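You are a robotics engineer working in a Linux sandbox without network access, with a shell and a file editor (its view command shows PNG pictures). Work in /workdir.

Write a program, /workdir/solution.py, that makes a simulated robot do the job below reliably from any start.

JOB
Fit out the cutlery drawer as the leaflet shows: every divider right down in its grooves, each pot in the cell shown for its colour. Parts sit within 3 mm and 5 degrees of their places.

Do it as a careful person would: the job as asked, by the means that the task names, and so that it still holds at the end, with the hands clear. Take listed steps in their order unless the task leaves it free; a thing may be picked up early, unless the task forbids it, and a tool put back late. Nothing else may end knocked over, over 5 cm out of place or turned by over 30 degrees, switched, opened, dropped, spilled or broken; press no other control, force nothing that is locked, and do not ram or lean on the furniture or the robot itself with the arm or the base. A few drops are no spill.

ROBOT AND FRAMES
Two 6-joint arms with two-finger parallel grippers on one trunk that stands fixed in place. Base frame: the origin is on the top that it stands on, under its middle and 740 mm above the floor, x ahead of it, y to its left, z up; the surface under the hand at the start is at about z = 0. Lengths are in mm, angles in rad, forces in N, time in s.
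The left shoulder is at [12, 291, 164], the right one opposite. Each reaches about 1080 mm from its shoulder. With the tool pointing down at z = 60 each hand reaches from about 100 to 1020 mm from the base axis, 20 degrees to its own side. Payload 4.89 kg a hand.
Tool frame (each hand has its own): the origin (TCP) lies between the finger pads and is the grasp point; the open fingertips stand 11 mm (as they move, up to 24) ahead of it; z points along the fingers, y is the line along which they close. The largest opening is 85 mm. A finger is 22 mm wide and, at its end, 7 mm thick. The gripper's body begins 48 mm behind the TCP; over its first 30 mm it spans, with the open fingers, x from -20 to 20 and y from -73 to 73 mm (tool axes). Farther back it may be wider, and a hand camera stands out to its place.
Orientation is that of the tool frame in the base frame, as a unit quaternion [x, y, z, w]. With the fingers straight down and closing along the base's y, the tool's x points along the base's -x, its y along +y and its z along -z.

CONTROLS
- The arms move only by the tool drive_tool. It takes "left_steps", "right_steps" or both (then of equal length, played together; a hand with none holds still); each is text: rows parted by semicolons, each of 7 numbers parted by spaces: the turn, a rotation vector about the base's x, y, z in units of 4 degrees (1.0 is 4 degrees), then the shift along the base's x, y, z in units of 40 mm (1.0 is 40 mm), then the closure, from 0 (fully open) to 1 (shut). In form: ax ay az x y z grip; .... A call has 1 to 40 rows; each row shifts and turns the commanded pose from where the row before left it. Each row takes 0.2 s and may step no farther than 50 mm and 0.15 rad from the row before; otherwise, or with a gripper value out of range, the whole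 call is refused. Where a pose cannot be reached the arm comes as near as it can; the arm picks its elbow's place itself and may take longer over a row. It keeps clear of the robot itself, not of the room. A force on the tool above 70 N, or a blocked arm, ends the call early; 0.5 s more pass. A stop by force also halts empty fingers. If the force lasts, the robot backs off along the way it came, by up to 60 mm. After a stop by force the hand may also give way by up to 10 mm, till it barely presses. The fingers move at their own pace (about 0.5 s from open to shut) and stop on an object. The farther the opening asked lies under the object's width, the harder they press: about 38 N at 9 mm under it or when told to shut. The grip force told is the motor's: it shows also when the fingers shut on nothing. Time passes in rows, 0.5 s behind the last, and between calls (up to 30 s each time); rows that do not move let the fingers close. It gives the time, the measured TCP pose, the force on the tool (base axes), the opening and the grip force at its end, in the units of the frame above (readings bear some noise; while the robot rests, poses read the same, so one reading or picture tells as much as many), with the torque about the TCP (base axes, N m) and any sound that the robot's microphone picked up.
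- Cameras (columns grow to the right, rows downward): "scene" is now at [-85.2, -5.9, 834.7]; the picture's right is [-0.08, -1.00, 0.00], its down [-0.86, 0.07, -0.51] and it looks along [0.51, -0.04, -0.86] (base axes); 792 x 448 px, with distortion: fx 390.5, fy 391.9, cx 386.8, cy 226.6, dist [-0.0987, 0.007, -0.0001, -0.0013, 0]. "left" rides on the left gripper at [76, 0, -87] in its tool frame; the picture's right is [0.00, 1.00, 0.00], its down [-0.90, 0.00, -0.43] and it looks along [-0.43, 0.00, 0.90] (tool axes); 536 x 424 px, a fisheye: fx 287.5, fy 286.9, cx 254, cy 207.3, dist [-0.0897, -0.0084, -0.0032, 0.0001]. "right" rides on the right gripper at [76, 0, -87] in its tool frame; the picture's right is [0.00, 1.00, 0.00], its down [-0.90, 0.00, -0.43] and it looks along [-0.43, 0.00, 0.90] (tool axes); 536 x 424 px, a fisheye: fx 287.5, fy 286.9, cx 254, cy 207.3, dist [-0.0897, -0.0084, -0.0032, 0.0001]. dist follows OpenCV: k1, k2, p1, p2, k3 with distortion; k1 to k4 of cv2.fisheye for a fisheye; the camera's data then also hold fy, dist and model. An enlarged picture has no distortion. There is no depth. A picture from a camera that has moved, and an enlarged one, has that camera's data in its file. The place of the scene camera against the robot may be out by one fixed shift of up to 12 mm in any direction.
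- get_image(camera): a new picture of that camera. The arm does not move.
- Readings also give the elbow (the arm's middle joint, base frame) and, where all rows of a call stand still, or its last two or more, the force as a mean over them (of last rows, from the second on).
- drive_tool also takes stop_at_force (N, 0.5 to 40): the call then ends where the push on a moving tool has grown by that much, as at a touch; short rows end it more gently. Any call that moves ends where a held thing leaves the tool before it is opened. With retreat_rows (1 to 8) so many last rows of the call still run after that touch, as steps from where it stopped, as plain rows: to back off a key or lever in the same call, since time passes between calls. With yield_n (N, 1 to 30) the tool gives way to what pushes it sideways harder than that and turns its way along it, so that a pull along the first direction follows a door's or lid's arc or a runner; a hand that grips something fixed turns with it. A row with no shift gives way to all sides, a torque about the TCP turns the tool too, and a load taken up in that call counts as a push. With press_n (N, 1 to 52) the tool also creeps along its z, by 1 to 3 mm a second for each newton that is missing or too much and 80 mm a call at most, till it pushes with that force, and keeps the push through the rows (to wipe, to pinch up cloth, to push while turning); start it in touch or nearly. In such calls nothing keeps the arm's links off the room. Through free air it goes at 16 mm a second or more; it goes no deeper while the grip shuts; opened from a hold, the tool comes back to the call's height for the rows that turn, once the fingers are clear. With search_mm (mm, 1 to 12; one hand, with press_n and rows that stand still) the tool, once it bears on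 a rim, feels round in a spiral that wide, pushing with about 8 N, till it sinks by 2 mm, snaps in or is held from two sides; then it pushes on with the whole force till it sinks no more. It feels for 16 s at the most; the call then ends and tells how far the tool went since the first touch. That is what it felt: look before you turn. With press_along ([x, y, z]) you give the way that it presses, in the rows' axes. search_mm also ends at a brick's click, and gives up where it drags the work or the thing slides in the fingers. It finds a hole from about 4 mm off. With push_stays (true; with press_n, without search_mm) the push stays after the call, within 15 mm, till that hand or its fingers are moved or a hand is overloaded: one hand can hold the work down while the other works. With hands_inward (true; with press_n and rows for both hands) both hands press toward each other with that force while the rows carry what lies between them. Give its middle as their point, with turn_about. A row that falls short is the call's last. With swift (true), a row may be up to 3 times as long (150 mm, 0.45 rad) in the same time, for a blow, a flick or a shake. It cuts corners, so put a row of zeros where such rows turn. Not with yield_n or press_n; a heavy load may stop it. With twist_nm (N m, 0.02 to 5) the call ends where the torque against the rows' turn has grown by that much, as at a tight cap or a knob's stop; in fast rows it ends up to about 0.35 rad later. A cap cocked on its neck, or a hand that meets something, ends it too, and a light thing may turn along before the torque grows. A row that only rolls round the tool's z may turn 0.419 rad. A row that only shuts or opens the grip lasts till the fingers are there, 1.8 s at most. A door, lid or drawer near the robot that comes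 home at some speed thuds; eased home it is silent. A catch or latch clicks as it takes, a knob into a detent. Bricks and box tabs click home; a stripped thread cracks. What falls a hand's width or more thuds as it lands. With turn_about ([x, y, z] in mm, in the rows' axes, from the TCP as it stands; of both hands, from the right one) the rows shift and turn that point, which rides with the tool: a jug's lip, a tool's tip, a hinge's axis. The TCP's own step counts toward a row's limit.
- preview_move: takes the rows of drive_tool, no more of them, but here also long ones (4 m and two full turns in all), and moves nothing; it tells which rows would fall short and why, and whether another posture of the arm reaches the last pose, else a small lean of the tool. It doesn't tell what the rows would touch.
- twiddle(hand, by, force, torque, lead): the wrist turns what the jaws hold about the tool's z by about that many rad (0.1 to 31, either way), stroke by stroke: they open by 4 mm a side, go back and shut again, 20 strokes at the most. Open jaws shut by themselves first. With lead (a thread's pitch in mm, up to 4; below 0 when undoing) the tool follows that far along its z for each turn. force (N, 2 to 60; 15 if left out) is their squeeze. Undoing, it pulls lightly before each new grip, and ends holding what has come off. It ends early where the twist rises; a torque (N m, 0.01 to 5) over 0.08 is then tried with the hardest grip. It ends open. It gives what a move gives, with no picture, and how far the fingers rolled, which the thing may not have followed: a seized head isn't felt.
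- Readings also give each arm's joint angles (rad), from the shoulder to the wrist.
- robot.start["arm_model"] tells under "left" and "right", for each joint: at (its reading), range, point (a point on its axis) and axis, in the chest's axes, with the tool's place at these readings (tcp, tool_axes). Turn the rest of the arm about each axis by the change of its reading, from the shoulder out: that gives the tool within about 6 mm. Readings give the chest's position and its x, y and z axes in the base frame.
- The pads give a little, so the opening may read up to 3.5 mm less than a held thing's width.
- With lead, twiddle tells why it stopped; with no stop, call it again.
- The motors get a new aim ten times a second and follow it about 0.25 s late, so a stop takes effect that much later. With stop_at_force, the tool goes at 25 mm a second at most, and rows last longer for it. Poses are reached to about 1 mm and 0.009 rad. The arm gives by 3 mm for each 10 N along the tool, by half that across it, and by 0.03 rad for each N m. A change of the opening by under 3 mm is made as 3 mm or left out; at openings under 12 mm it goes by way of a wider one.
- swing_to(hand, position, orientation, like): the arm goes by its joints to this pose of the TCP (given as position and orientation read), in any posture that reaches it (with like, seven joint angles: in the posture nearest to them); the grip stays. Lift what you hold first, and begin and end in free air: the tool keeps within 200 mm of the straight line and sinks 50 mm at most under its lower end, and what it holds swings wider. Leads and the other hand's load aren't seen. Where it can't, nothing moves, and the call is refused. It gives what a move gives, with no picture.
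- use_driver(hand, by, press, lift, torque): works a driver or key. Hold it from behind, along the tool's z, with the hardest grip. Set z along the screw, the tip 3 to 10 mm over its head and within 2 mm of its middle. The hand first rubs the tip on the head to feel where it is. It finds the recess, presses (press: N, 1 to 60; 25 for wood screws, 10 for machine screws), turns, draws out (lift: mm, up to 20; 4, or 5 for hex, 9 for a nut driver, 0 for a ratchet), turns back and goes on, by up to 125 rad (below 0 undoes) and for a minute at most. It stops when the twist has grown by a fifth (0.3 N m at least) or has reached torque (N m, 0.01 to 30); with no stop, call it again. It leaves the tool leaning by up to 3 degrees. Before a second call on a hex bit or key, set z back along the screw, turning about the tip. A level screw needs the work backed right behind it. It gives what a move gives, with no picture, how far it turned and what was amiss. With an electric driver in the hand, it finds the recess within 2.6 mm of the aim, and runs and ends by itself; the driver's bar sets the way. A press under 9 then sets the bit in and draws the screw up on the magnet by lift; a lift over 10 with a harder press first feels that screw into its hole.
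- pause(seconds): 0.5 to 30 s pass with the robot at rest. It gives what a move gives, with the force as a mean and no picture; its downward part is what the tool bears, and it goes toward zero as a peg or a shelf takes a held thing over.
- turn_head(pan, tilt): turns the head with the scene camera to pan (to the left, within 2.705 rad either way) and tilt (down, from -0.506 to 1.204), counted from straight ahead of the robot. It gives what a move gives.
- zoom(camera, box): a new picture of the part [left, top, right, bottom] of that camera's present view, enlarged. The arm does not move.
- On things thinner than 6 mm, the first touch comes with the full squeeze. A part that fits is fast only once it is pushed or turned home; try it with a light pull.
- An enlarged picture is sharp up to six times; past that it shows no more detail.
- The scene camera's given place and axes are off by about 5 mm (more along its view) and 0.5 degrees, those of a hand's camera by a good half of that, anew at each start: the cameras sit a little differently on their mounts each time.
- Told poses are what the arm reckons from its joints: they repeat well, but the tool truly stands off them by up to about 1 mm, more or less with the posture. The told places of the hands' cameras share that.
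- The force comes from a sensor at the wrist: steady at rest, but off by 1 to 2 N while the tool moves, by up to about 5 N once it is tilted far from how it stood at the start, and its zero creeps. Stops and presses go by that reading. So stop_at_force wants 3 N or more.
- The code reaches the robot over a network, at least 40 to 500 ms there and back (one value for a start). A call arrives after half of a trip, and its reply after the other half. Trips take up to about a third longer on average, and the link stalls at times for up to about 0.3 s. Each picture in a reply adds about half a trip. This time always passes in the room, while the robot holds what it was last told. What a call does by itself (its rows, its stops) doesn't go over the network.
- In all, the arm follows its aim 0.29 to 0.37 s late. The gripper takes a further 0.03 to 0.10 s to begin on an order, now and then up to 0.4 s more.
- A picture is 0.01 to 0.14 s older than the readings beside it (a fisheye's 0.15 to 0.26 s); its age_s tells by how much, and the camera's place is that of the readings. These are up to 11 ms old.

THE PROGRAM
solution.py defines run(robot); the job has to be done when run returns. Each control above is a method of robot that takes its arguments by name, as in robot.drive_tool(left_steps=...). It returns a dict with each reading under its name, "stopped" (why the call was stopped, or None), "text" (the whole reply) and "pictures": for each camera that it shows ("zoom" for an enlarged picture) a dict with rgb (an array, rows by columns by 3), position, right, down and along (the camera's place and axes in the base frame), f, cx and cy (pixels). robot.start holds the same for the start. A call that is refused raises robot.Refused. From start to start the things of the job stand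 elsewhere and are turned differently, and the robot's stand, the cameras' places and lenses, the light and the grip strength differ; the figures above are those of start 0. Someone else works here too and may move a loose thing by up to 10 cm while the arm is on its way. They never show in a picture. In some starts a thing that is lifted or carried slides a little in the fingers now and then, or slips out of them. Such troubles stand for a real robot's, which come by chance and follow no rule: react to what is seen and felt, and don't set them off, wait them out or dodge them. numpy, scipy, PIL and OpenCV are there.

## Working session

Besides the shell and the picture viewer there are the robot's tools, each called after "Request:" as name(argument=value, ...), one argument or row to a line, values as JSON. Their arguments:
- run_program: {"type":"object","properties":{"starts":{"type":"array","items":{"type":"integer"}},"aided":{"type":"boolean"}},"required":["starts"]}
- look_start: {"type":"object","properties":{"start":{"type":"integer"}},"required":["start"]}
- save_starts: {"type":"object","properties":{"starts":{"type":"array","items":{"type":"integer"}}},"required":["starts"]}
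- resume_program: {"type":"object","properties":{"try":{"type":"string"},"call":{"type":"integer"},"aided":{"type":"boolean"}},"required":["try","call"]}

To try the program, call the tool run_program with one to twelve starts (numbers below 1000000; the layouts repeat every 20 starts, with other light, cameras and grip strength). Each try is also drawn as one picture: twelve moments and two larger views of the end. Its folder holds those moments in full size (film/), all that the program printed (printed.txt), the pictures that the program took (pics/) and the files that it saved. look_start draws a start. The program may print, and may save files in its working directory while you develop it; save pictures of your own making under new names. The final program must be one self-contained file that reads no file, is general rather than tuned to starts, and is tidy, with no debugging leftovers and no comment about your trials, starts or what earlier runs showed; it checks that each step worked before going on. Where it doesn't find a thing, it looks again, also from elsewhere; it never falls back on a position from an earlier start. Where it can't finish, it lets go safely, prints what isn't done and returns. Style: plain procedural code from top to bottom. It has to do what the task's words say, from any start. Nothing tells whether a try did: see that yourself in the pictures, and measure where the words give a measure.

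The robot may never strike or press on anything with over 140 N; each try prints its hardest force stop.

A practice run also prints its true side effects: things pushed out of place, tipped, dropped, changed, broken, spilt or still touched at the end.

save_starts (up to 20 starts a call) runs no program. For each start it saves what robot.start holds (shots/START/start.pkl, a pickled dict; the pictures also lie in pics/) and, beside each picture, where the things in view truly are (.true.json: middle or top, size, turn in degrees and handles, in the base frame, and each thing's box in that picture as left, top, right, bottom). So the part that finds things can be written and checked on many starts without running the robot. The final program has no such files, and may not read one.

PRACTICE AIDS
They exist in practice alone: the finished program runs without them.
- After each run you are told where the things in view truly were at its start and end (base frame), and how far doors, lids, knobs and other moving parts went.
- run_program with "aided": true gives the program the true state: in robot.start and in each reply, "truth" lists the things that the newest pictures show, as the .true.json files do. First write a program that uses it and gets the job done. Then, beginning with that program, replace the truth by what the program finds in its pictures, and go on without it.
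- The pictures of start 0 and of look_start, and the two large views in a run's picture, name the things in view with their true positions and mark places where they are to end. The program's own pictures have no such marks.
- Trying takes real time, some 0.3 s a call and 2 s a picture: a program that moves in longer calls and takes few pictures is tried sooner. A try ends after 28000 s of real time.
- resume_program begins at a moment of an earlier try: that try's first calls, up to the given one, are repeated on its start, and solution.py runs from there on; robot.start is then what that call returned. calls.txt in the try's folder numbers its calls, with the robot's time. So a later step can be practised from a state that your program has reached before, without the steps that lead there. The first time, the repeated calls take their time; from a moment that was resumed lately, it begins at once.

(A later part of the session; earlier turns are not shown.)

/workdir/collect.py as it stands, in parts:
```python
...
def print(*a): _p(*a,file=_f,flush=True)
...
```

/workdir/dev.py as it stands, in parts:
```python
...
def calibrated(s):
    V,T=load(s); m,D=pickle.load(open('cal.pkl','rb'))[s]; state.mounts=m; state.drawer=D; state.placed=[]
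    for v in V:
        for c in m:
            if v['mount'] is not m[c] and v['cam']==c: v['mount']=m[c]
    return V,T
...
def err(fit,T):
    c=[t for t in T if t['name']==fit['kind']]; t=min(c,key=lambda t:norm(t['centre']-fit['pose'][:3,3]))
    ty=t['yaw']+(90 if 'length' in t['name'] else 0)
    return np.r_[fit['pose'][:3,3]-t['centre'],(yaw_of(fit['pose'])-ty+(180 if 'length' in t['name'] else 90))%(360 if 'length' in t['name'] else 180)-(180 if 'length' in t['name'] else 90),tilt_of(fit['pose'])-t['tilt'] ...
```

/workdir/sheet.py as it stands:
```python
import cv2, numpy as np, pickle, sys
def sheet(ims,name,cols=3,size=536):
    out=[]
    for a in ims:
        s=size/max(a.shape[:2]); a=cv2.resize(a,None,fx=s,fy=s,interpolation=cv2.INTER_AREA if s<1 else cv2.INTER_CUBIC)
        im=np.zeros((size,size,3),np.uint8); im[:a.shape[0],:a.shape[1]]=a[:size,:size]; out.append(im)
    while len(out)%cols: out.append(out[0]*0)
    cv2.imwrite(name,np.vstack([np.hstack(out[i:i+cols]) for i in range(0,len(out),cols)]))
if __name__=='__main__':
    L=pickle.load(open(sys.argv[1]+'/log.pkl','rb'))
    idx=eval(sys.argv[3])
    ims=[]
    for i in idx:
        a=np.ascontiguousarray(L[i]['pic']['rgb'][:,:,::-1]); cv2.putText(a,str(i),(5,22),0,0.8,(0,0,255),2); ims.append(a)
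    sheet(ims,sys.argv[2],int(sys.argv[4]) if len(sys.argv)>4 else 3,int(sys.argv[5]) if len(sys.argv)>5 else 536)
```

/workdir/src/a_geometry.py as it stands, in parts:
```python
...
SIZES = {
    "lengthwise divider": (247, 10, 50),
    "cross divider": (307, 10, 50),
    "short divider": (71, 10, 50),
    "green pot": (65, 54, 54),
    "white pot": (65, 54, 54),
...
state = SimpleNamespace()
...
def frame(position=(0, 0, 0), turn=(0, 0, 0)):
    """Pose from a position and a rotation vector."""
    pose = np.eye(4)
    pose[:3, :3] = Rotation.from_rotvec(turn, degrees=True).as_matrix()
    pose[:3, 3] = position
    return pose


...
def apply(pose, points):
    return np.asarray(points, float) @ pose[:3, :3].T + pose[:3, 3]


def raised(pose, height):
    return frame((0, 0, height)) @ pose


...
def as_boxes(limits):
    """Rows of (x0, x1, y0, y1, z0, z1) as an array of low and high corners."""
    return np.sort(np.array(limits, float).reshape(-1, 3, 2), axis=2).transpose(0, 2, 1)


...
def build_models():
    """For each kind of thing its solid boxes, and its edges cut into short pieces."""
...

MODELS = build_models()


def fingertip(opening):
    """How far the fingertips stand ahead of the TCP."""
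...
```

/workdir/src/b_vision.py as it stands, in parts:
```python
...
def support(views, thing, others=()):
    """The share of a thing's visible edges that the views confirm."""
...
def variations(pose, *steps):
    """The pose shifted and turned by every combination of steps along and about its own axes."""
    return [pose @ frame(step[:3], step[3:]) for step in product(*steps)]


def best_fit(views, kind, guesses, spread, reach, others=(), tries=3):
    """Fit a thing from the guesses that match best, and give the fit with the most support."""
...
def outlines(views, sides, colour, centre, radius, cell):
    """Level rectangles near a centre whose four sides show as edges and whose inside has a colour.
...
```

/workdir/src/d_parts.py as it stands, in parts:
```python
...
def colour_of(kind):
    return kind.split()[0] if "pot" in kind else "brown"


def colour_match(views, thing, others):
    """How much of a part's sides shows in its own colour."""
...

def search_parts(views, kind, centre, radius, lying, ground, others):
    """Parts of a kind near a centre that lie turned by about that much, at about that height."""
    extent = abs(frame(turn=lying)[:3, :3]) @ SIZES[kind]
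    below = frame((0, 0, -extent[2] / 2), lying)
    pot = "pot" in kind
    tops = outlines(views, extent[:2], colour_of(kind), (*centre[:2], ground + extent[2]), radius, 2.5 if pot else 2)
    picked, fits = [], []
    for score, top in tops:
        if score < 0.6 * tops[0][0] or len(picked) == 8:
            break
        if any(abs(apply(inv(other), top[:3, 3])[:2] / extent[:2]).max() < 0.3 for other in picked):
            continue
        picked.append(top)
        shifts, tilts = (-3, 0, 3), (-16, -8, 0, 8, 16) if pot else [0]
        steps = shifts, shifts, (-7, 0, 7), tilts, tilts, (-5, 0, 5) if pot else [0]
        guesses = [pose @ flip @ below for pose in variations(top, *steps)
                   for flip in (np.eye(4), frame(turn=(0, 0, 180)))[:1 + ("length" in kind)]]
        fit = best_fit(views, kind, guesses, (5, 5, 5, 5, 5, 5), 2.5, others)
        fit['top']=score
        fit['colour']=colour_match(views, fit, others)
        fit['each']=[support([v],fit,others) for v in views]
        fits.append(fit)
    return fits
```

```bash
cd /workdir && python3 - <<'EOF'
s=open('src/d_parts.py').read()
a=s.index('def search_parts')
s=s[:a]+'''def postures(kind, up):
    """The different ways in which a part can rest with one of its axes upright, its length along x."""
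    distinct = []
    for turn in Rotation.create_group("O").as_rotvec(degrees=True):
        pose = frame(turn=turn)
        length, width, _ = abs(pose[:3, :3]) @ SIZES[kind]
        alike = any(np.allclose(pose @ same, other) for same in SYMMETRIES[kind] for other in distinct)
        if abs(pose[2, up]) > 0.5 and length > 0.8 * width and not alike:
            distinct.append(pose)
    return distinct


def search_parts(views, kind, centre, radius, up, ground, others):
    """Fits of parts of a kind near a centre that rest at about that height with that axis upright."""
    size, pot = SIZES[kind], "pot" in kind
    sides = sorted(np.delete(size, up), reverse=True)
    tops = outlines(views, sides, colour_of(kind), (*centre[:2], ground + size[up]), radius, 2.5 if pot else 2)
    tried, fits = [], []
    for score, top in tops:
        if score < 0.6 * tops[0][0] or len(tried) == 7:
            break
        if any(abs(apply(inv(other), top[:3, 3])[:2] / sides).max() < 0.3 for other in tried):
            continue
        tried.append(top)
        shifts, yaws = (-3, 0, 3), (-5, 0, 5) if pot else [0]
        for tilts, tilt_doubt in (([0], 0.3), ((-16, -8, 0, 8, 16), 5))[:1 + pot]:
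            places = np.array(variations(top, shifts, shifts, (-7, 0, 7), tilts, tilts, yaws))
            for posture in postures(kind, up):
                spread = (5, 5, 5, *abs(posture[:3, :3].T) @ (tilt_doubt, tilt_doubt, 5))
                fit = best_fit(views, kind, places @ raised(posture, -size[up] / 2), spread, 2.5, others, 2)
                fit['top']=score
                fit['colour']=colour_match(views, fit, others)
                fit['each']=[support([v],fit,others) for v in views]
                fit["merit"] = fit["support"] * min(1, fit['colour'] / 0.7) - 0.03 * (len(tilts) > 1)
                fits.append(fit)
    return fits


def depth_inside(points, pose, boxes):
    """How deep each point lies inside the boxes of a body; negative outside."""
    local = apply(inv(pose), points)[:, None]
    beyond = np.maximum(boxes[:, 0] - local, local - boxes[:, 1])
    return -(norm(beyond.clip(0), axis=2) + beyond.max(2).clip(None, 0)).min(1)


def hull(kind):
    return as_boxes([np.outer(SIZES[kind], (-0.5, 0.5)).ravel()])


def overlap(thing, other):
    core = np.array(list(product(np.linspace(-0.4, 0.4, 17), (-0.3, 0, 0.3), (-0.3, 0, 0.3)))) * SIZES[thing["kind"]]
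    return depth_inside(apply(thing["pose"], core), other["pose"], hull(other["kind"])).max() > 0


def keep_best(fits):
    kept = []
    for fit in sorted(fits, key=lambda fit: -fit["merit"]):
        if not any(overlap(fit, other) for other in kept):
            kept.append(fit)
    return kept
'''
open('src/d_parts.py','w').write(s)
s=open('src/a_geometry.py').read()
s=s.replace('''MODELS = build_models()
''','''MODELS = build_models()
HALF_TURNS = [np.diag(signs) for signs in ((1., 1, 1, 1), (-1., -1, 1, 1), (1., -1, -1, 1), (-1., 1, -1, 1))]
SYMMETRIES = {kind: HALF_TURNS[:{"lengthwise divider": 1, "short divider": 4}.get(kind, 2)] for kind in SIZES}
''')
open('src/a_geometry.py','w').write(s)
EOF
cat > t4.py <<'EOF'
from dev import *
ims=[]; good=[]; 
kinds=eval(sys.argv[3])
for s in eval(sys.argv[1]):
    V,T=calibrated(s); D=state.drawer; t0=time.time()
    W=[V[i] for i in eval(sys.argv[2])]; F=[]
    for kind in kinds:
        kind=[k for k in SIZES if kind in k][0]
        F+=search_parts(W,kind,apply(D['pose'],eval(sys.argv[4])),190,2,7,[D])
    F=keep_best(F); n=0
    for k,f in enumerate(F):
        e=err(f,T); e[4]=min(abs(e[4]),abs(e[4]-180)) if 'short' in f['kind'] else e[4]; ok=abs(e[:3]).max()<3 and abs(e[3:]).max()<3.5
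        if ok: good.append(np.r_[f['top'],f['support'],f['colour'],min(f['each']),e]); n+=1
        elif f['merit']>0.3: print(s,k,f['kind'][:5],'top %.2f sup %.2f col %.2f'%(f['top'],f['support'],f['colour']),np.array(f['each']),e.round(1))
    if n!=len([t for t in T if any(k in t['name'] for k in kinds)]): print(s,'only',n)
print(round(time.time()-t0,1),'s')
good=np.array(good); print(len(good),good.min(0),good.mean(0),good.std(0),sep='\n')
EOF
python3 t4.py "range(20)" "[10,15]" "['green','white']" "(80,-350,0)" > o1.txt & python3 t4.py "range(20)" "[3,4]" "['length','cross']" "(0,290,0)"; wait; cat o1.txt;  python3 t4.py "range(20)" "[11,15]" "['short']" "(-70,-250,0)"
```

```text
0 0 cross top 0.73 sup 0.60 col 0.81 [0.58 0.61] [  3.1 -45.4  -2.3   0.    0.1]
0 1 cross top 0.58 sup 0.59 col 0.68 [0.63 0.53] [   5.4 -136.5   -3.3   -0.     0.2]
0 2 cross top 0.59 sup 0.53 col 0.73 [0.49 0.55] [  6.1 -90.9  -3.4  -0.1   0. ]
0 3 cross top 0.59 sup 0.35 col 0.73 [0.38 0.31] [ -1.3  -4.3   1.3   3.1 179.9]
0 only 0
1 0 cross top 0.61 sup 0.59 col 0.81 [0.57 0.59] [  3.2 -45.7  -3.2  -0.    0.1]
1 1 cross top 0.52 sup 0.52 col 0.80 [0.47 0.55] [ 11.6 -91.   -3.   -0.1   0.2]
1 2 cross top 0.59 sup 0.36 col 0.75 [0.35 0.36] [  6.7  -6.2 -12.3   2.9   0.2]
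1 3 lengt top 0.61 sup 0.32 col 0.74 [0.35 0.3 ] [-9.6 -1.3 -3.2  4.9  0.1]
1 only 0
2 0 cross top 0.70 sup 0.59 col 0.78 [0.64 0.53] [  -1.  -134.9   -0.2    0.1    0.2]
2 1 cross top 0.61 sup 0.56 col 0.84 [0.5 0.6] [ 30.3 -89.8  -0.7   0.    0.2]
2 2 lengt top 0.57 sup 0.51 col 0.80 [0.49 0.51] [ -9.2   9.5  -0.4   0.1 179.6]
2 only 0
3 0 cross top 0.55 sup 0.59 col 0.80 [0.56 0.6 ] [-11.3 -45.6  -1.8   0.    0.1]
3 1 cross top 0.55 sup 0.56 col 0.69 [0.53 0.58] [  2.1 -91.1  -2.1   0.    0.1]
3 2 cross top 0.55 sup 0.38 col 0.77 [0.37 0.38] [  2.1  -4.8   0.5   2.8 179.9]
3 3 cross top 0.56 sup 0.39 col 0.57 [0.31 0.44] [  -9.3 -129.5   -8.6    0.1    0.1]
3 only 0
4 0 cross top 0.58 sup 0.61 col 0.86 [0.58 0.61] [  5.7 -45.9  -1.3  -0.    0. ]
4 1 cross top 0.60 sup 0.59 col 0.95 [0.57 0.6 ] [ 30.5 -91.3  -2.2  -0.    0.1]
4 2 cross top 0.73 sup 0.59 col 0.90 [0.66 0.52] [  12.  -136.7   -2.2   -0.1    0.1]
4 3 lengt top 0.62 sup 0.47 col 0.81 [0.45 0.47] [ -6.9  16.   -3.7   0.1 179.6]
4 4 cross top 0.69 sup 0.46 col 0.88 [0.46 0.46] [  11.9 -127.7   -3.7   -0.1    0. ]
4 5 cross top 0.56 sup 0.31 col 0.70 [0.33 0.29] [  17.6 -184.5  -14.5   -3.7    0. ]
4 only 0
5 0 cross top 0.58 sup 0.54 col 0.75 [0.51 0.55] [ -3.8 -92.1  -3.3   0.    0.2]
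5 1 lengt top 0.51 sup 0.39 col 0.73 [0.32 0.44] [  9.1   2.9  -7.3 176.7 179.9]
5 2 cross top 0.59 sup 0.41 col 0.66 [0.39 0.42] [  33.9 -129.4   -7.5    0.1    0.1]
5 only 0
6 1 cross top 0.62 sup 0.58 col 0.76 [0.59 0.56] [  29.3 -135.8   -3.8   -0.     0.1]
6 2 lengt top 0.61 sup 0.49 col 0.70 [0.46 0.5 ] [ 1.   7.9 -6.4  0.1  0. ]
6 3 cross top 0.54 sup 0.54 col 0.58 [0.09 0.68] [  18.  -200.3   -6.3    0.1  180. ]
6 4 cross top 0.48 sup 0.34 col 0.69 [0.4  0.27] [  6.9  -5.  -10.6   2.9   0. ]
6 only 1
7 0 cross top 0.59 sup 0.57 col 0.84 [0.53 0.6 ] [ 26.6 -46.1  -2.6  -0.    0.2]
7 1 cross top 0.57 sup 0.32 col 0.81 [0.36 0.27] [ -2.1  -4.1 -10.6  -2.9   0.1]
7 2 cross top 0.56 sup 0.37 col 0.59 [0.32 0.4 ] [  -3.8 -129.6   -9.5    0.2    0.1]
7 only 0
8 0 cross top 0.63 sup 0.59 col 0.77 [0.63 0.53] [  28.8 -136.3   -2.5    0.     0.2]
8 1 cross top 0.57 sup 0.56 col 0.83 [0.54 0.57] [ -0.2 -45.5  -1.9   0.    0.1]
8 2 lengt top 0.61 sup 0.38 col 0.77 [0.41 0.34] [  7.3   2.6  -9.4 176.5 179.9]
8 3 cross top 0.55 sup 0.35 col 0.78 [0.37 0.33] [ 8.3 -4.2 -7.5  2.6  0.1]
8 only 0
9 1 cross top 0.58 sup 0.51 col 0.77 [0.48 0.52] [  5.5 -90.7  -1.5  -0.1   0.1]
9 2 lengt top 0.61 sup 0.34 col 0.66 [0.4  0.28] [ 11.1   3.4  -3.4  -3.4 179.9]
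9 only 1
10 0 cross top 0.62 sup 0.60 col 0.79 [0.64 0.55] [   6.5 -136.3   -2.1   -0.1    0.1]
10 1 cross top 0.53 sup 0.61 col 0.64 [0.23 0.74] [  23.1 -201.3   -6.3    0.1  180. ]
10 2 cross top 0.58 sup 0.44 col 0.82 [0.44 0.42] [-3.4 -4.  -7.2 -2.6  0.1]
10 3 lengt top 0.61 sup 0.43 col 0.79 [0.42 0.42] [ -0.2   1.6  -5.1   3.1 180. ]
10 only 0
11 0 cross top 0.70 sup 0.58 col 0.82 [0.62 0.53] [   9.9 -135.9   -1.3    0.1    0. ]
11 1 lengt top 0.58 sup 0.54 col 0.81 [0.54 0.52] [ -58.7   -0.6   -0.6 -179.9  179.9]
11 2 lengt top 0.64 sup 0.45 col 0.91 [0.47 0.42] [  9.6  -2.7  -3.5   1.4 179.9]
11 only 0
12 0 cross top 0.64 sup 0.57 col 0.82 [0.54 0.57] [  3.  -90.9  -3.6  -0.1   0.2]
12 1 lengt top 0.60 sup 0.41 col 0.79 [0.45 0.35] [ 0.9 -4.5 -2.   2.7  0.1]
12 2 lengt top 0.67 sup 0.40 col 0.74 [0.47 0.32] [ 13.6   7.5  -9.8  -6.4 179.9]
12 only 0
13 1 lengt top 0.63 sup 0.37 col 0.78 [0.39 0.35] [  11.4  -12.1  -17.1 -177.3    0.1]
13 2 lengt top 0.68 sup 0.34 col 0.74 [0.37 0.32] [  6.1   3.9 -12.  174.8   0.1]
13 only 1
14 0 cross top 0.56 sup 0.60 col 0.81 [0.61 0.57] [  4.9 -44.7   0.3  -0.3   0.1]
14 1 cross top 0.57 sup 0.51 col 0.70 [0.49 0.52] [  3.  -89.9  -0.5  -0.3   0.1]
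14 2 lengt top 0.62 sup 0.41 col 0.71 [0.42 0.4 ] [ 1.3  7.6 -6.  -0.   0.2]
14 3 lengt top 0.60 sup 0.30 col 0.70 [0.32 0.27] [   3.7   35.1  -11.9 -169.4  180. ]
14 only 0
15 0 lengt top 0.51 sup 0.49 col 0.71 [0.48 0.48] [ -0.5   0.5  -1.5   1.1 179.8]
15 1 lengt top 0.59 sup 0.45 col 0.68 [0.43 0.46] [  2.7   7.7  -5.3   0.4 179.9]
15 2 lengt top 0.56 sup 0.35 col 0.80 [0.39 0.3 ] [-22.1  47.4 -10.9  -9.2 180. ]
15 3 cross top 0.55 sup 0.33 col 0.75 [0.32 0.33] [ -9.1 -24.5 -12.5 -10.    0.1]
15 only 0
16 0 lengt top 0.62 sup 0.76 col 0.89 [0.66 0.83] [ -0.9  -0.5  -1.1  -0.  179.9]
16 1 cross top 0.53 sup 0.56 col 0.82 [0.55 0.55] [  3.4 -45.1  -0.4  -0.1   0.1]
16 2 lengt top 0.65 sup 0.37 col 0.83 [0.39 0.34] [-26.2  45.8 -13.4  -6.6 180. ]
16 3 lengt top 0.62 sup 0.34 col 0.77 [0.3  0.35] [  -6.7    3.8  -13.7 -174.8  180. ]
16 only 0
17 0 cross top 0.56 sup 0.51 col 0.78 [0.5  0.52] [ -6.  -90.3  -1.6  -0.1   0.1]
17 1 lengt top 0.65 sup 0.38 col 0.72 [0.4  0.35] [13.2  7.2 -4.4 -5.1  0. ]
17 2 lengt top 0.62 sup 0.34 col 0.75 [0.34 0.34] [ 10.1  -0.1  -8.9   5.4 179.9]
17 only 0
18 1 lengt top 0.56 sup 0.40 col 0.79 [0.39 0.4 ] [ 1.8  1.  -4.7 -2.6  0.1]
18 2 cross top 0.57 sup 0.36 col 0.81 [0.37 0.35] [-31.3  -8.8   2.6  -4.6 179.9]
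18 only 1
19 0 cross top 0.67 sup 0.53 col 0.75 [0.58 0.47] [   8.7 -136.7   -2.3   -0.1    0.2]
19 1 cross top 0.66 sup 0.49 col 0.81 [0.49 0.48] [  5.6 -91.4  -2.1  -0.1   0.1]
19 2 lengt top 0.67 sup 0.48 col 0.71 [0.52 0.43] [  0.    7.5  -4.8   0.2 179.9]
19 3 lengt top 0.65 sup 0.34 col 0.78 [0.36 0.3 ] [  7.8  -3.8 -14.7   4.8   0.1]
19 only 0
7.9 s
4
[ 0.55  0.39  0.74  0.35 -0.7  -0.61 -2.82 -0.15  0.11]
[ 0.57  0.67  0.78  0.62 -0.02  0.42 -1.37  0.67  0.17]
[0.03 0.17 0.03 0.16 0.66 1.19 1.07 1.05 0.06]
0 0 white top 0.85 sup 0.82 col 0.99 [0.84 0.73] [  2.1  -2.1   1.9  -0.3 179.9]
0 1 white top 0.84 sup 0.72 col 0.99 [0.7  0.68] [  1.9   0.9   1.7   0.1 179.9]
0 2 green top 0.80 sup 0.74 col 0.99 [0.78 0.65] [  0.7  -2.3   0.8   0.4 151. ]
0 3 green top 0.86 sup 0.72 col 0.96 [0.62 0.76] [  1.7   0.9   1.1   0.3 173.6]
0 only 0
1 0 white top 0.86 sup 0.83 col 0.97 [0.76 0.83] [  1.5  -2.    1.4  -0.2 180. ]
1 1 green top 0.87 sup 0.76 col 0.99 [0.81 0.66] [ -0.   -0.1   0.3  -0.5 173. ]
1 2 white top 0.84 sup 0.73 col 0.96 [0.72 0.68] [  1.4   1.2   1.8  -0.2 179.8]
1 only 1
2 0 white top 0.86 sup 0.83 col 0.99 [0.86 0.74] [  0.8  -1.6   3.9  -0.1 179.9]
2 1 green top 0.84 sup 0.78 col 0.99 [0.8  0.73] [-1.1  1.3  3.3 -0.2  0.2]
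2 2 white top 0.57 sup 0.76 col 0.99 [0.73 0.72] [  0.7   1.1   2.8   0.3 144.7]
2 3 green top 0.74 sup 0.68 col 0.83 [0.67 0.65] [-0.7 -0.7  3.3  0.   0.3]
2 only 0
3 0 white top 0.83 sup 0.80 col 0.99 [0.77 0.76] [  0.8   0.8   2.2   0.  180. ]
3 2 white top 0.83 sup 0.69 col 0.99 [0.82 0.52] [  0.8  -0.7   3.1  -0.2 179.9]
3 only 2
4 0 white top 0.85 sup 0.85 col 0.98 [0.81 0.82] [  1.7   0.2   2.4   0.  179.9]
4 2 white top 0.71 sup 0.78 col 0.99 [0.81 0.7 ] [ -0.1  -2.3   1.7  -0.4 154.5]
4 only 2
5 0 white top 0.64 sup 0.75 col 0.97 [0.77 0.68] [ -0.1  -2.9   0.8   0.2 154.1]
5 1 white top 0.84 sup 0.74 col 0.98 [0.64 0.78] [  0.7  -1.6   0.8   0.5 177.3]
5 2 green top 0.83 sup 0.72 col 0.99 [0.68 0.7 ] [  0.4  -4.2  -6.1   0.6 174.3]
5 only 1
6 0 white top 0.85 sup 0.83 col 0.99 [0.84 0.76] [  1.3  -0.7   0.8   0.2 178.2]
6 1 white top 0.84 sup 0.77 col 0.99 [0.69 0.81] [  1.2   2.4   1.5   0.2 179.8]
6 3 green top 0.72 sup 0.60 col 0.99 [0.6  0.57] [-1.3  1.3  3.2  0.7 -5.7]
6 only 1
7 0 white top 0.85 sup 0.77 col 0.94 [0.69 0.81] [  2.3  -2.6   1.6  -0.2 179.9]
7 1 white top 0.69 sup 0.78 col 0.98 [0.73 0.78] [  0.6  -2.8   1.8  -0.2 160.8]
7 2 green top 0.77 sup 0.75 col 0.99 [0.77 0.67] [  2.2  -1.6   1.3  -2.9 160.1]
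7 only 1
8 0 white top 0.81 sup 0.84 col 0.99 [0.8  0.81] [  1.2   1.    1.9   0.3 179.9]
8 1 white top 0.85 sup 0.80 col 0.99 [0.81 0.73] [  1.3  -1.1   1.4  -0.2 179.9]
8 only 2
9 0 white top 0.80 sup 0.81 col 0.98 [0.79 0.77] [  0.9   0.9   3.6   0.2 179.9]
9 1 white top 0.61 sup 0.77 col 0.98 [0.77 0.71] [  0.5  -1.3   1.3  -0.2 150.2]
9 only 2
10 0 white top 0.84 sup 0.78 col 0.99 [0.82 0.64] [  2.    0.5   1.8   0.6 179.9]
10 1 white top 0.75 sup 0.79 col 0.99 [0.72 0.8 ] [  0.1  -3.1   1.7  -0.9 162.2]
10 2 green top 0.87 sup 0.76 col 0.92 [0.72 0.73] [ -1.9  -0.3   1.6   0.8 173.9]
10 only 1
11 1 white top 0.88 sup 0.79 col 0.97 [0.69 0.85] [  1.8   0.    2.9   0.2 179.9]
11 2 green top 0.77 sup 0.70 col 0.79 [0.72 0.62] [ -0.4   1.9   3.3   0.1 179.8]
11 3 white top 0.71 sup 0.71 col 0.99 [0.64 0.72] [  0.1  -0.7   2.1  -0.4 162. ]
11 only 1
12 0 white top 0.80 sup 0.86 col 0.99 [0.81 0.84] [  1.9   0.4   2.1  -0.6 179.9]
12 1 white top 0.84 sup 0.81 col 0.99 [0.86 0.7 ] [  1.8  -1.3   1.3  -0.3 179.9]
12 only 2
13 0 white top 0.81 sup 0.83 col 0.99 [0.81 0.78] [  1.3   1.    1.5   0.1 180. ]
13 1 white top 0.86 sup 0.85 col 0.99 [0.82 0.81] [  0.4  -1.6   2.4  -1.9 175.8]
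13 2 green top 0.74 sup 0.72 col 0.72 [0.75 0.61] [  0.2   1.3  -3.9   0.8 177. ]
13 only 1
14 1 white top 0.82 sup 0.76 col 0.97 [0.85 0.59] [  0.7  -0.4   2.5  -0.1 179.9]
14 only 3
15 1 white top 0.80 sup 0.81 col 0.99 [0.8  0.74] [  0.9   0.4   2.1   0.  179.9]
15 2 white top 0.65 sup 0.77 col 0.99 [0.8  0.69] [ -0.3  -3.1   1.5  -0.4 155.1]
15 only 2
16 0 white top 0.87 sup 0.90 col 0.99 [0.87 0.86] [ -1.1  -2.    1.3   0.2 179.9]
16 1 white top 0.87 sup 0.84 col 0.97 [0.79 0.84] [  1.8   0.7   0.7   0.5 179.9]
16 3 green top 0.77 sup 0.72 col 0.78 [0.68 0.7 ] [  0.7   0.1   0.7   0.6 176.5]
16 only 1
17 0 white top 0.79 sup 0.83 col 0.99 [0.77 0.83] [  1.9   0.2   2.1  -0.3 179.9]
17 1 white top 0.62 sup 0.77 col 0.99 [0.7  0.77] [ -0.5  -2.2   0.4  -0.1 156.7]
17 2 green top 0.87 sup 0.72 col 0.97 [0.7  0.68] [  2.6  -1.    1.    0.6 179.8]
17 3 green top 0.71 sup 0.66 col 0.70 [0.69 0.54] [  0.9   1.6  -5.4   1.1 176.9]
17 only 0
18 0 white top 0.84 sup 0.77 col 0.99 [0.78 0.68] [  1.   -0.    1.9   0.3 179.9]
18 1 white top 0.83 sup 0.73 col 0.99 [0.81 0.57] [  0.1  -2.    3.4   0.2 179.9]
18 2 green top 0.89 sup 0.75 col 0.99 [0.81 0.64] [ -0.8  -2.5   2.5   0.9 173.7]
18 3 green top 0.74 sup 0.69 col 0.75 [0.7 0.6] [ -0.6  -0.3  -3.5   0.8 175.9]
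18 only 0
19 0 white top 0.83 sup 0.76 col 0.99 [0.66 0.77] [  2.4  -3.4  -0.3  -0.  179.9]
19 1 white top 0.82 sup 0.73 col 0.99 [0.66 0.76] [  3.1   1.    0.3  -0.7 179.8]
19 3 green top 0.77 sup 0.67 col 0.79 [0.68 0.58] [  1.5   3.6  -8.2  -0.6 171.8]
19 only 1
4.0 s
24
[ 0.7   0.59  0.75  0.53 -1.74 -1.56 -0.21 -0.76 -0.73]
[ 0.8   0.72  0.92  0.67 -0.19 -0.08  0.82 -0.05  0.36]
[0.07 0.05 0.09 0.06 0.6  0.67 0.73 0.31 0.67]
0 0 short top 0.43 sup 0.58 col 0.67 [0.5  0.61] [  0.4  -0.6 -21.4  -0.7   0. ]
0 1 short top 0.38 sup 0.54 col 0.67 [0.49 0.55] [10.5  0.1 -0.  -0.4  0. ]
0 2 short top 0.38 sup 0.51 col 0.51 [0.53 0.41] [  6.8   5.9 -13.3  -0.3   0.1]
0 only 0
1 1 short top 0.43 sup 0.46 col 0.70 [0.43 0.44] [ 7.1 -4.1  8.7 -6.6  0.1]
1 2 short top 0.50 sup 0.42 col 0.66 [0.36 0.45] [ -0.8  -0.4 -13.8 -14.1   0. ]
1 only 1
2 0 short top 0.48 sup 0.44 col 0.69 [0.42 0.42] [ 7.9 -5.9 -3.6 -5.3  0.1]
2 1 short top 0.46 sup 0.44 col 0.68 [0.37 0.48] [ -0.1  -1.5 -17.8 -11.1   0. ]
2 2 short top 0.42 sup 0.39 col 0.66 [0.36 0.38] [14.  -7.3 -4.  -9.8  0. ]
2 only 0
3 0 short top 0.50 sup 0.55 col 0.68 [0.49 0.57] [  1.1  -1.1 -17.1  -0.5   0.1]
3 1 short top 0.46 sup 0.41 col 0.67 [0.36 0.44] [  0.4  -1.   -7.  -12.4   0. ]
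3 2 short top 0.43 sup 0.43 col 0.51 [0.43 0.36] [ 11.1  -6.1 -10.4 -12.3   0.1]
3 only 0
4 1 short top 0.50 sup 0.42 col 0.83 [0.4  0.42] [  6.3  -4.2 -11.7  -5.5   0. ]
4 2 short top 0.49 sup 0.39 col 0.86 [0.29 0.47] [ -0.4  -0.6 -17.2 -15.4   0. ]
4 only 1
5 0 short top 0.45 sup 0.54 col 0.57 [0.54 0.49] [  1.1  -1.3 -14.3  -4.2   0.1]
5 1 short top 0.45 sup 0.42 col 0.62 [0.45 0.34] [  4.2  -4.2 -11.8  -4.1   0.1]
5 2 short top 0.39 sup 0.43 col 0.52 [0.39 0.43] [  3.3  -1.1 -14.2   6.2   0. ]
5 only 0
6 0 short top 0.47 sup 0.55 col 0.66 [0.45 0.61] [10.9  1.5  1.8 -0.8  0. ]
6 2 short top 0.42 sup 0.41 col 0.68 [0.36 0.43] [  3.8   1.  -19.8  -7.5   0. ]
6 only 1
7 0 short top 0.44 sup 0.49 col 0.74 [0.44 0.5 ] [ 9.9 -4.8 -1.1  1.2  0. ]
7 1 short top 0.50 sup 0.44 col 0.71 [0.36 0.49] [  1.3  -1.9  -9.6 -13.4   0. ]
7 2 short top 0.41 sup 0.41 col 0.58 [0.46 0.28] [ 8.4 -0.9  3.6 13.   0. ]
7 only 0
8 1 short top 0.50 sup 0.44 col 0.72 [0.43 0.4 ] [  5.2  -3.1 -10.7  -4.5   0. ]
8 2 short top 0.47 sup 0.41 col 0.72 [0.35 0.44] [  3.   -0.7  -6.7 -17.7   0.1]
8 only 1
9 0 short top 0.43 sup 0.44 col 0.63 [0.44 0.4 ] [ 3.9  0.7 -0.4 -7.1  0.1]
9 1 short top 0.51 sup 0.42 col 0.58 [0.37 0.44] [  0.7   0.5  -8.  -11.5   0. ]
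9 only 0
10 1 short top 0.44 sup 0.45 col 0.73 [0.37 0.49] [  9.1  -0.8  -1.2 -17.1   0. ]
10 2 short top 0.43 sup 0.38 col 0.75 [0.25 0.48] [  5.3  -1.9 -10.5 -21.9   0. ]
10 only 1
11 1 short top 0.45 sup 0.46 col 0.78 [0.42 0.46] [  7.1  -2.2  -5.4 -24.    0. ]
11 2 short top 0.47 sup 0.43 col 0.70 [0.32 0.52] [  8.   -4.6 -10.8  -7.8   0.1]
11 only 1
12 0 short top 0.45 sup 0.54 col 0.68 [0.46 0.58] [10.7  0.6  1.5 -0.5  0. ]
12 1 short top 0.44 sup 0.41 col 0.71 [0.43 0.35] [  3.5  -0.1 -18.4  -6.7   0. ]
12 2 short top 0.40 sup 0.40 col 0.55 [0.36 0.42] [  7.9   0.6 -14.3  11.8   0. ]
12 only 0
13 0 short top 0.48 sup 0.51 col 0.72 [0.48 0.49] [  1.5  -0.5 -17.9  -2.2   0.1]
13 1 short top 0.45 sup 0.43 col 0.67 [0.36 0.48] [  0.3  -0.9 -10.2 -13.3   0. ]
13 2 short top 0.40 sup 0.41 col 0.59 [0.4  0.38] [  1.   -2.3  -5.3 -14.    0. ]
13 only 0
14 0 short top 0.45 sup 0.40 col 0.74 [0.41 0.35] [  3.5   1.1 -17.9  -6.    0. ]
14 1 short top 0.41 sup 0.43 col 0.65 [0.46 0.36] [ 11.8  -2.2  -6.5 -33.3   0. ]
14 2 short top 0.43 sup 0.41 col 0.61 [0.42 0.35] [ 10.4  -5.7 -12.2 -10.7   0. ]
14 only 0
15 0 short top 0.50 sup 0.55 col 0.81 [0.48 0.59] [  0.2  -0.8 -19.8  -0.6   0.1]
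15 1 short top 0.52 sup 0.47 col 0.81 [0.39 0.51] [ -0.9  -0.9 -11.3 -12.9   0. ]
15 2 short top 0.45 sup 0.46 col 0.79 [0.45 0.42] [10.8 -5.4  3.7  3.1  0.1]
15 3 short top 0.53 sup 0.36 col 0.63 [0.31 0.39] [10.7  1.  -1.6 12.5  0. ]
15 only 0
16 0 short top 0.51 sup 0.73 col 0.61 [0.75 0.62] [-1.3  2.1 -4.8 -0.3  0.1]
16 1 short top 0.49 sup 0.43 col 0.74 [0.34 0.49] [  7.3  -4.1 -10.9  -7.3   0.1]
16 2 short top 0.54 sup 0.42 col 0.76 [0.32 0.47] [  4.1  -1.4 -10.6 -21.8   0. ]
16 3 short top 0.47 sup 0.41 col 0.78 [0.41 0.36] [ 20.9  -4.8   0.7 -13.1   0. ]
16 only 0
17 0 short top 0.53 sup 0.54 col 0.66 [0.51 0.53] [  2.3  -0.1 -13.6  -3.5   0.1]
17 1 short top 0.43 sup 0.44 col 0.69 [0.43 0.41] [11.6 -4.3  6.3  4.7  0.1]
17 2 short top 0.38 sup 0.42 col 0.55 [0.4  0.39] [  5.3   0.2 -12.6   6.6   0. ]
17 3 short top 0.37 sup 0.41 col 0.52 [0.4  0.39] [-16.4  -2.2  -8.4  12.2   0. ]
17 only 0
18 0 short top 0.45 sup 0.52 col 0.78 [0.46 0.55] [ 9.6 -4.4  0.7 -0.5  0.1]
18 1 short top 0.41 sup 0.45 col 0.82 [0.42 0.44] [ 3.8 -1.1 -4.7  7.7  0. ]
18 only 0
19 0 short top 0.44 sup 0.49 col 0.70 [0.43 0.52] [  2.   -1.3 -19.7  -1.5   0. ]
19 1 short top 0.42 sup 0.48 col 0.70 [0.45 0.48] [  3.2  -1.3 -15.1  -5.6   0. ]
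19 2 short top 0.39 sup 0.36 col 0.68 [0.32 0.36] [13.9  0.6  4.4  4.4  0. ]
19 only 0
0.6 s
6
[ 0.38  0.64  0.52  0.47 -0.7  -0.39 -2.86 -0.05  0.03]
[ 0.44  0.72  0.6   0.61  0.03  0.33 -0.57  0.08  0.07]
[0.04 0.04 0.05 0.07 0.53 0.87 1.07 0.08 0.04]
```

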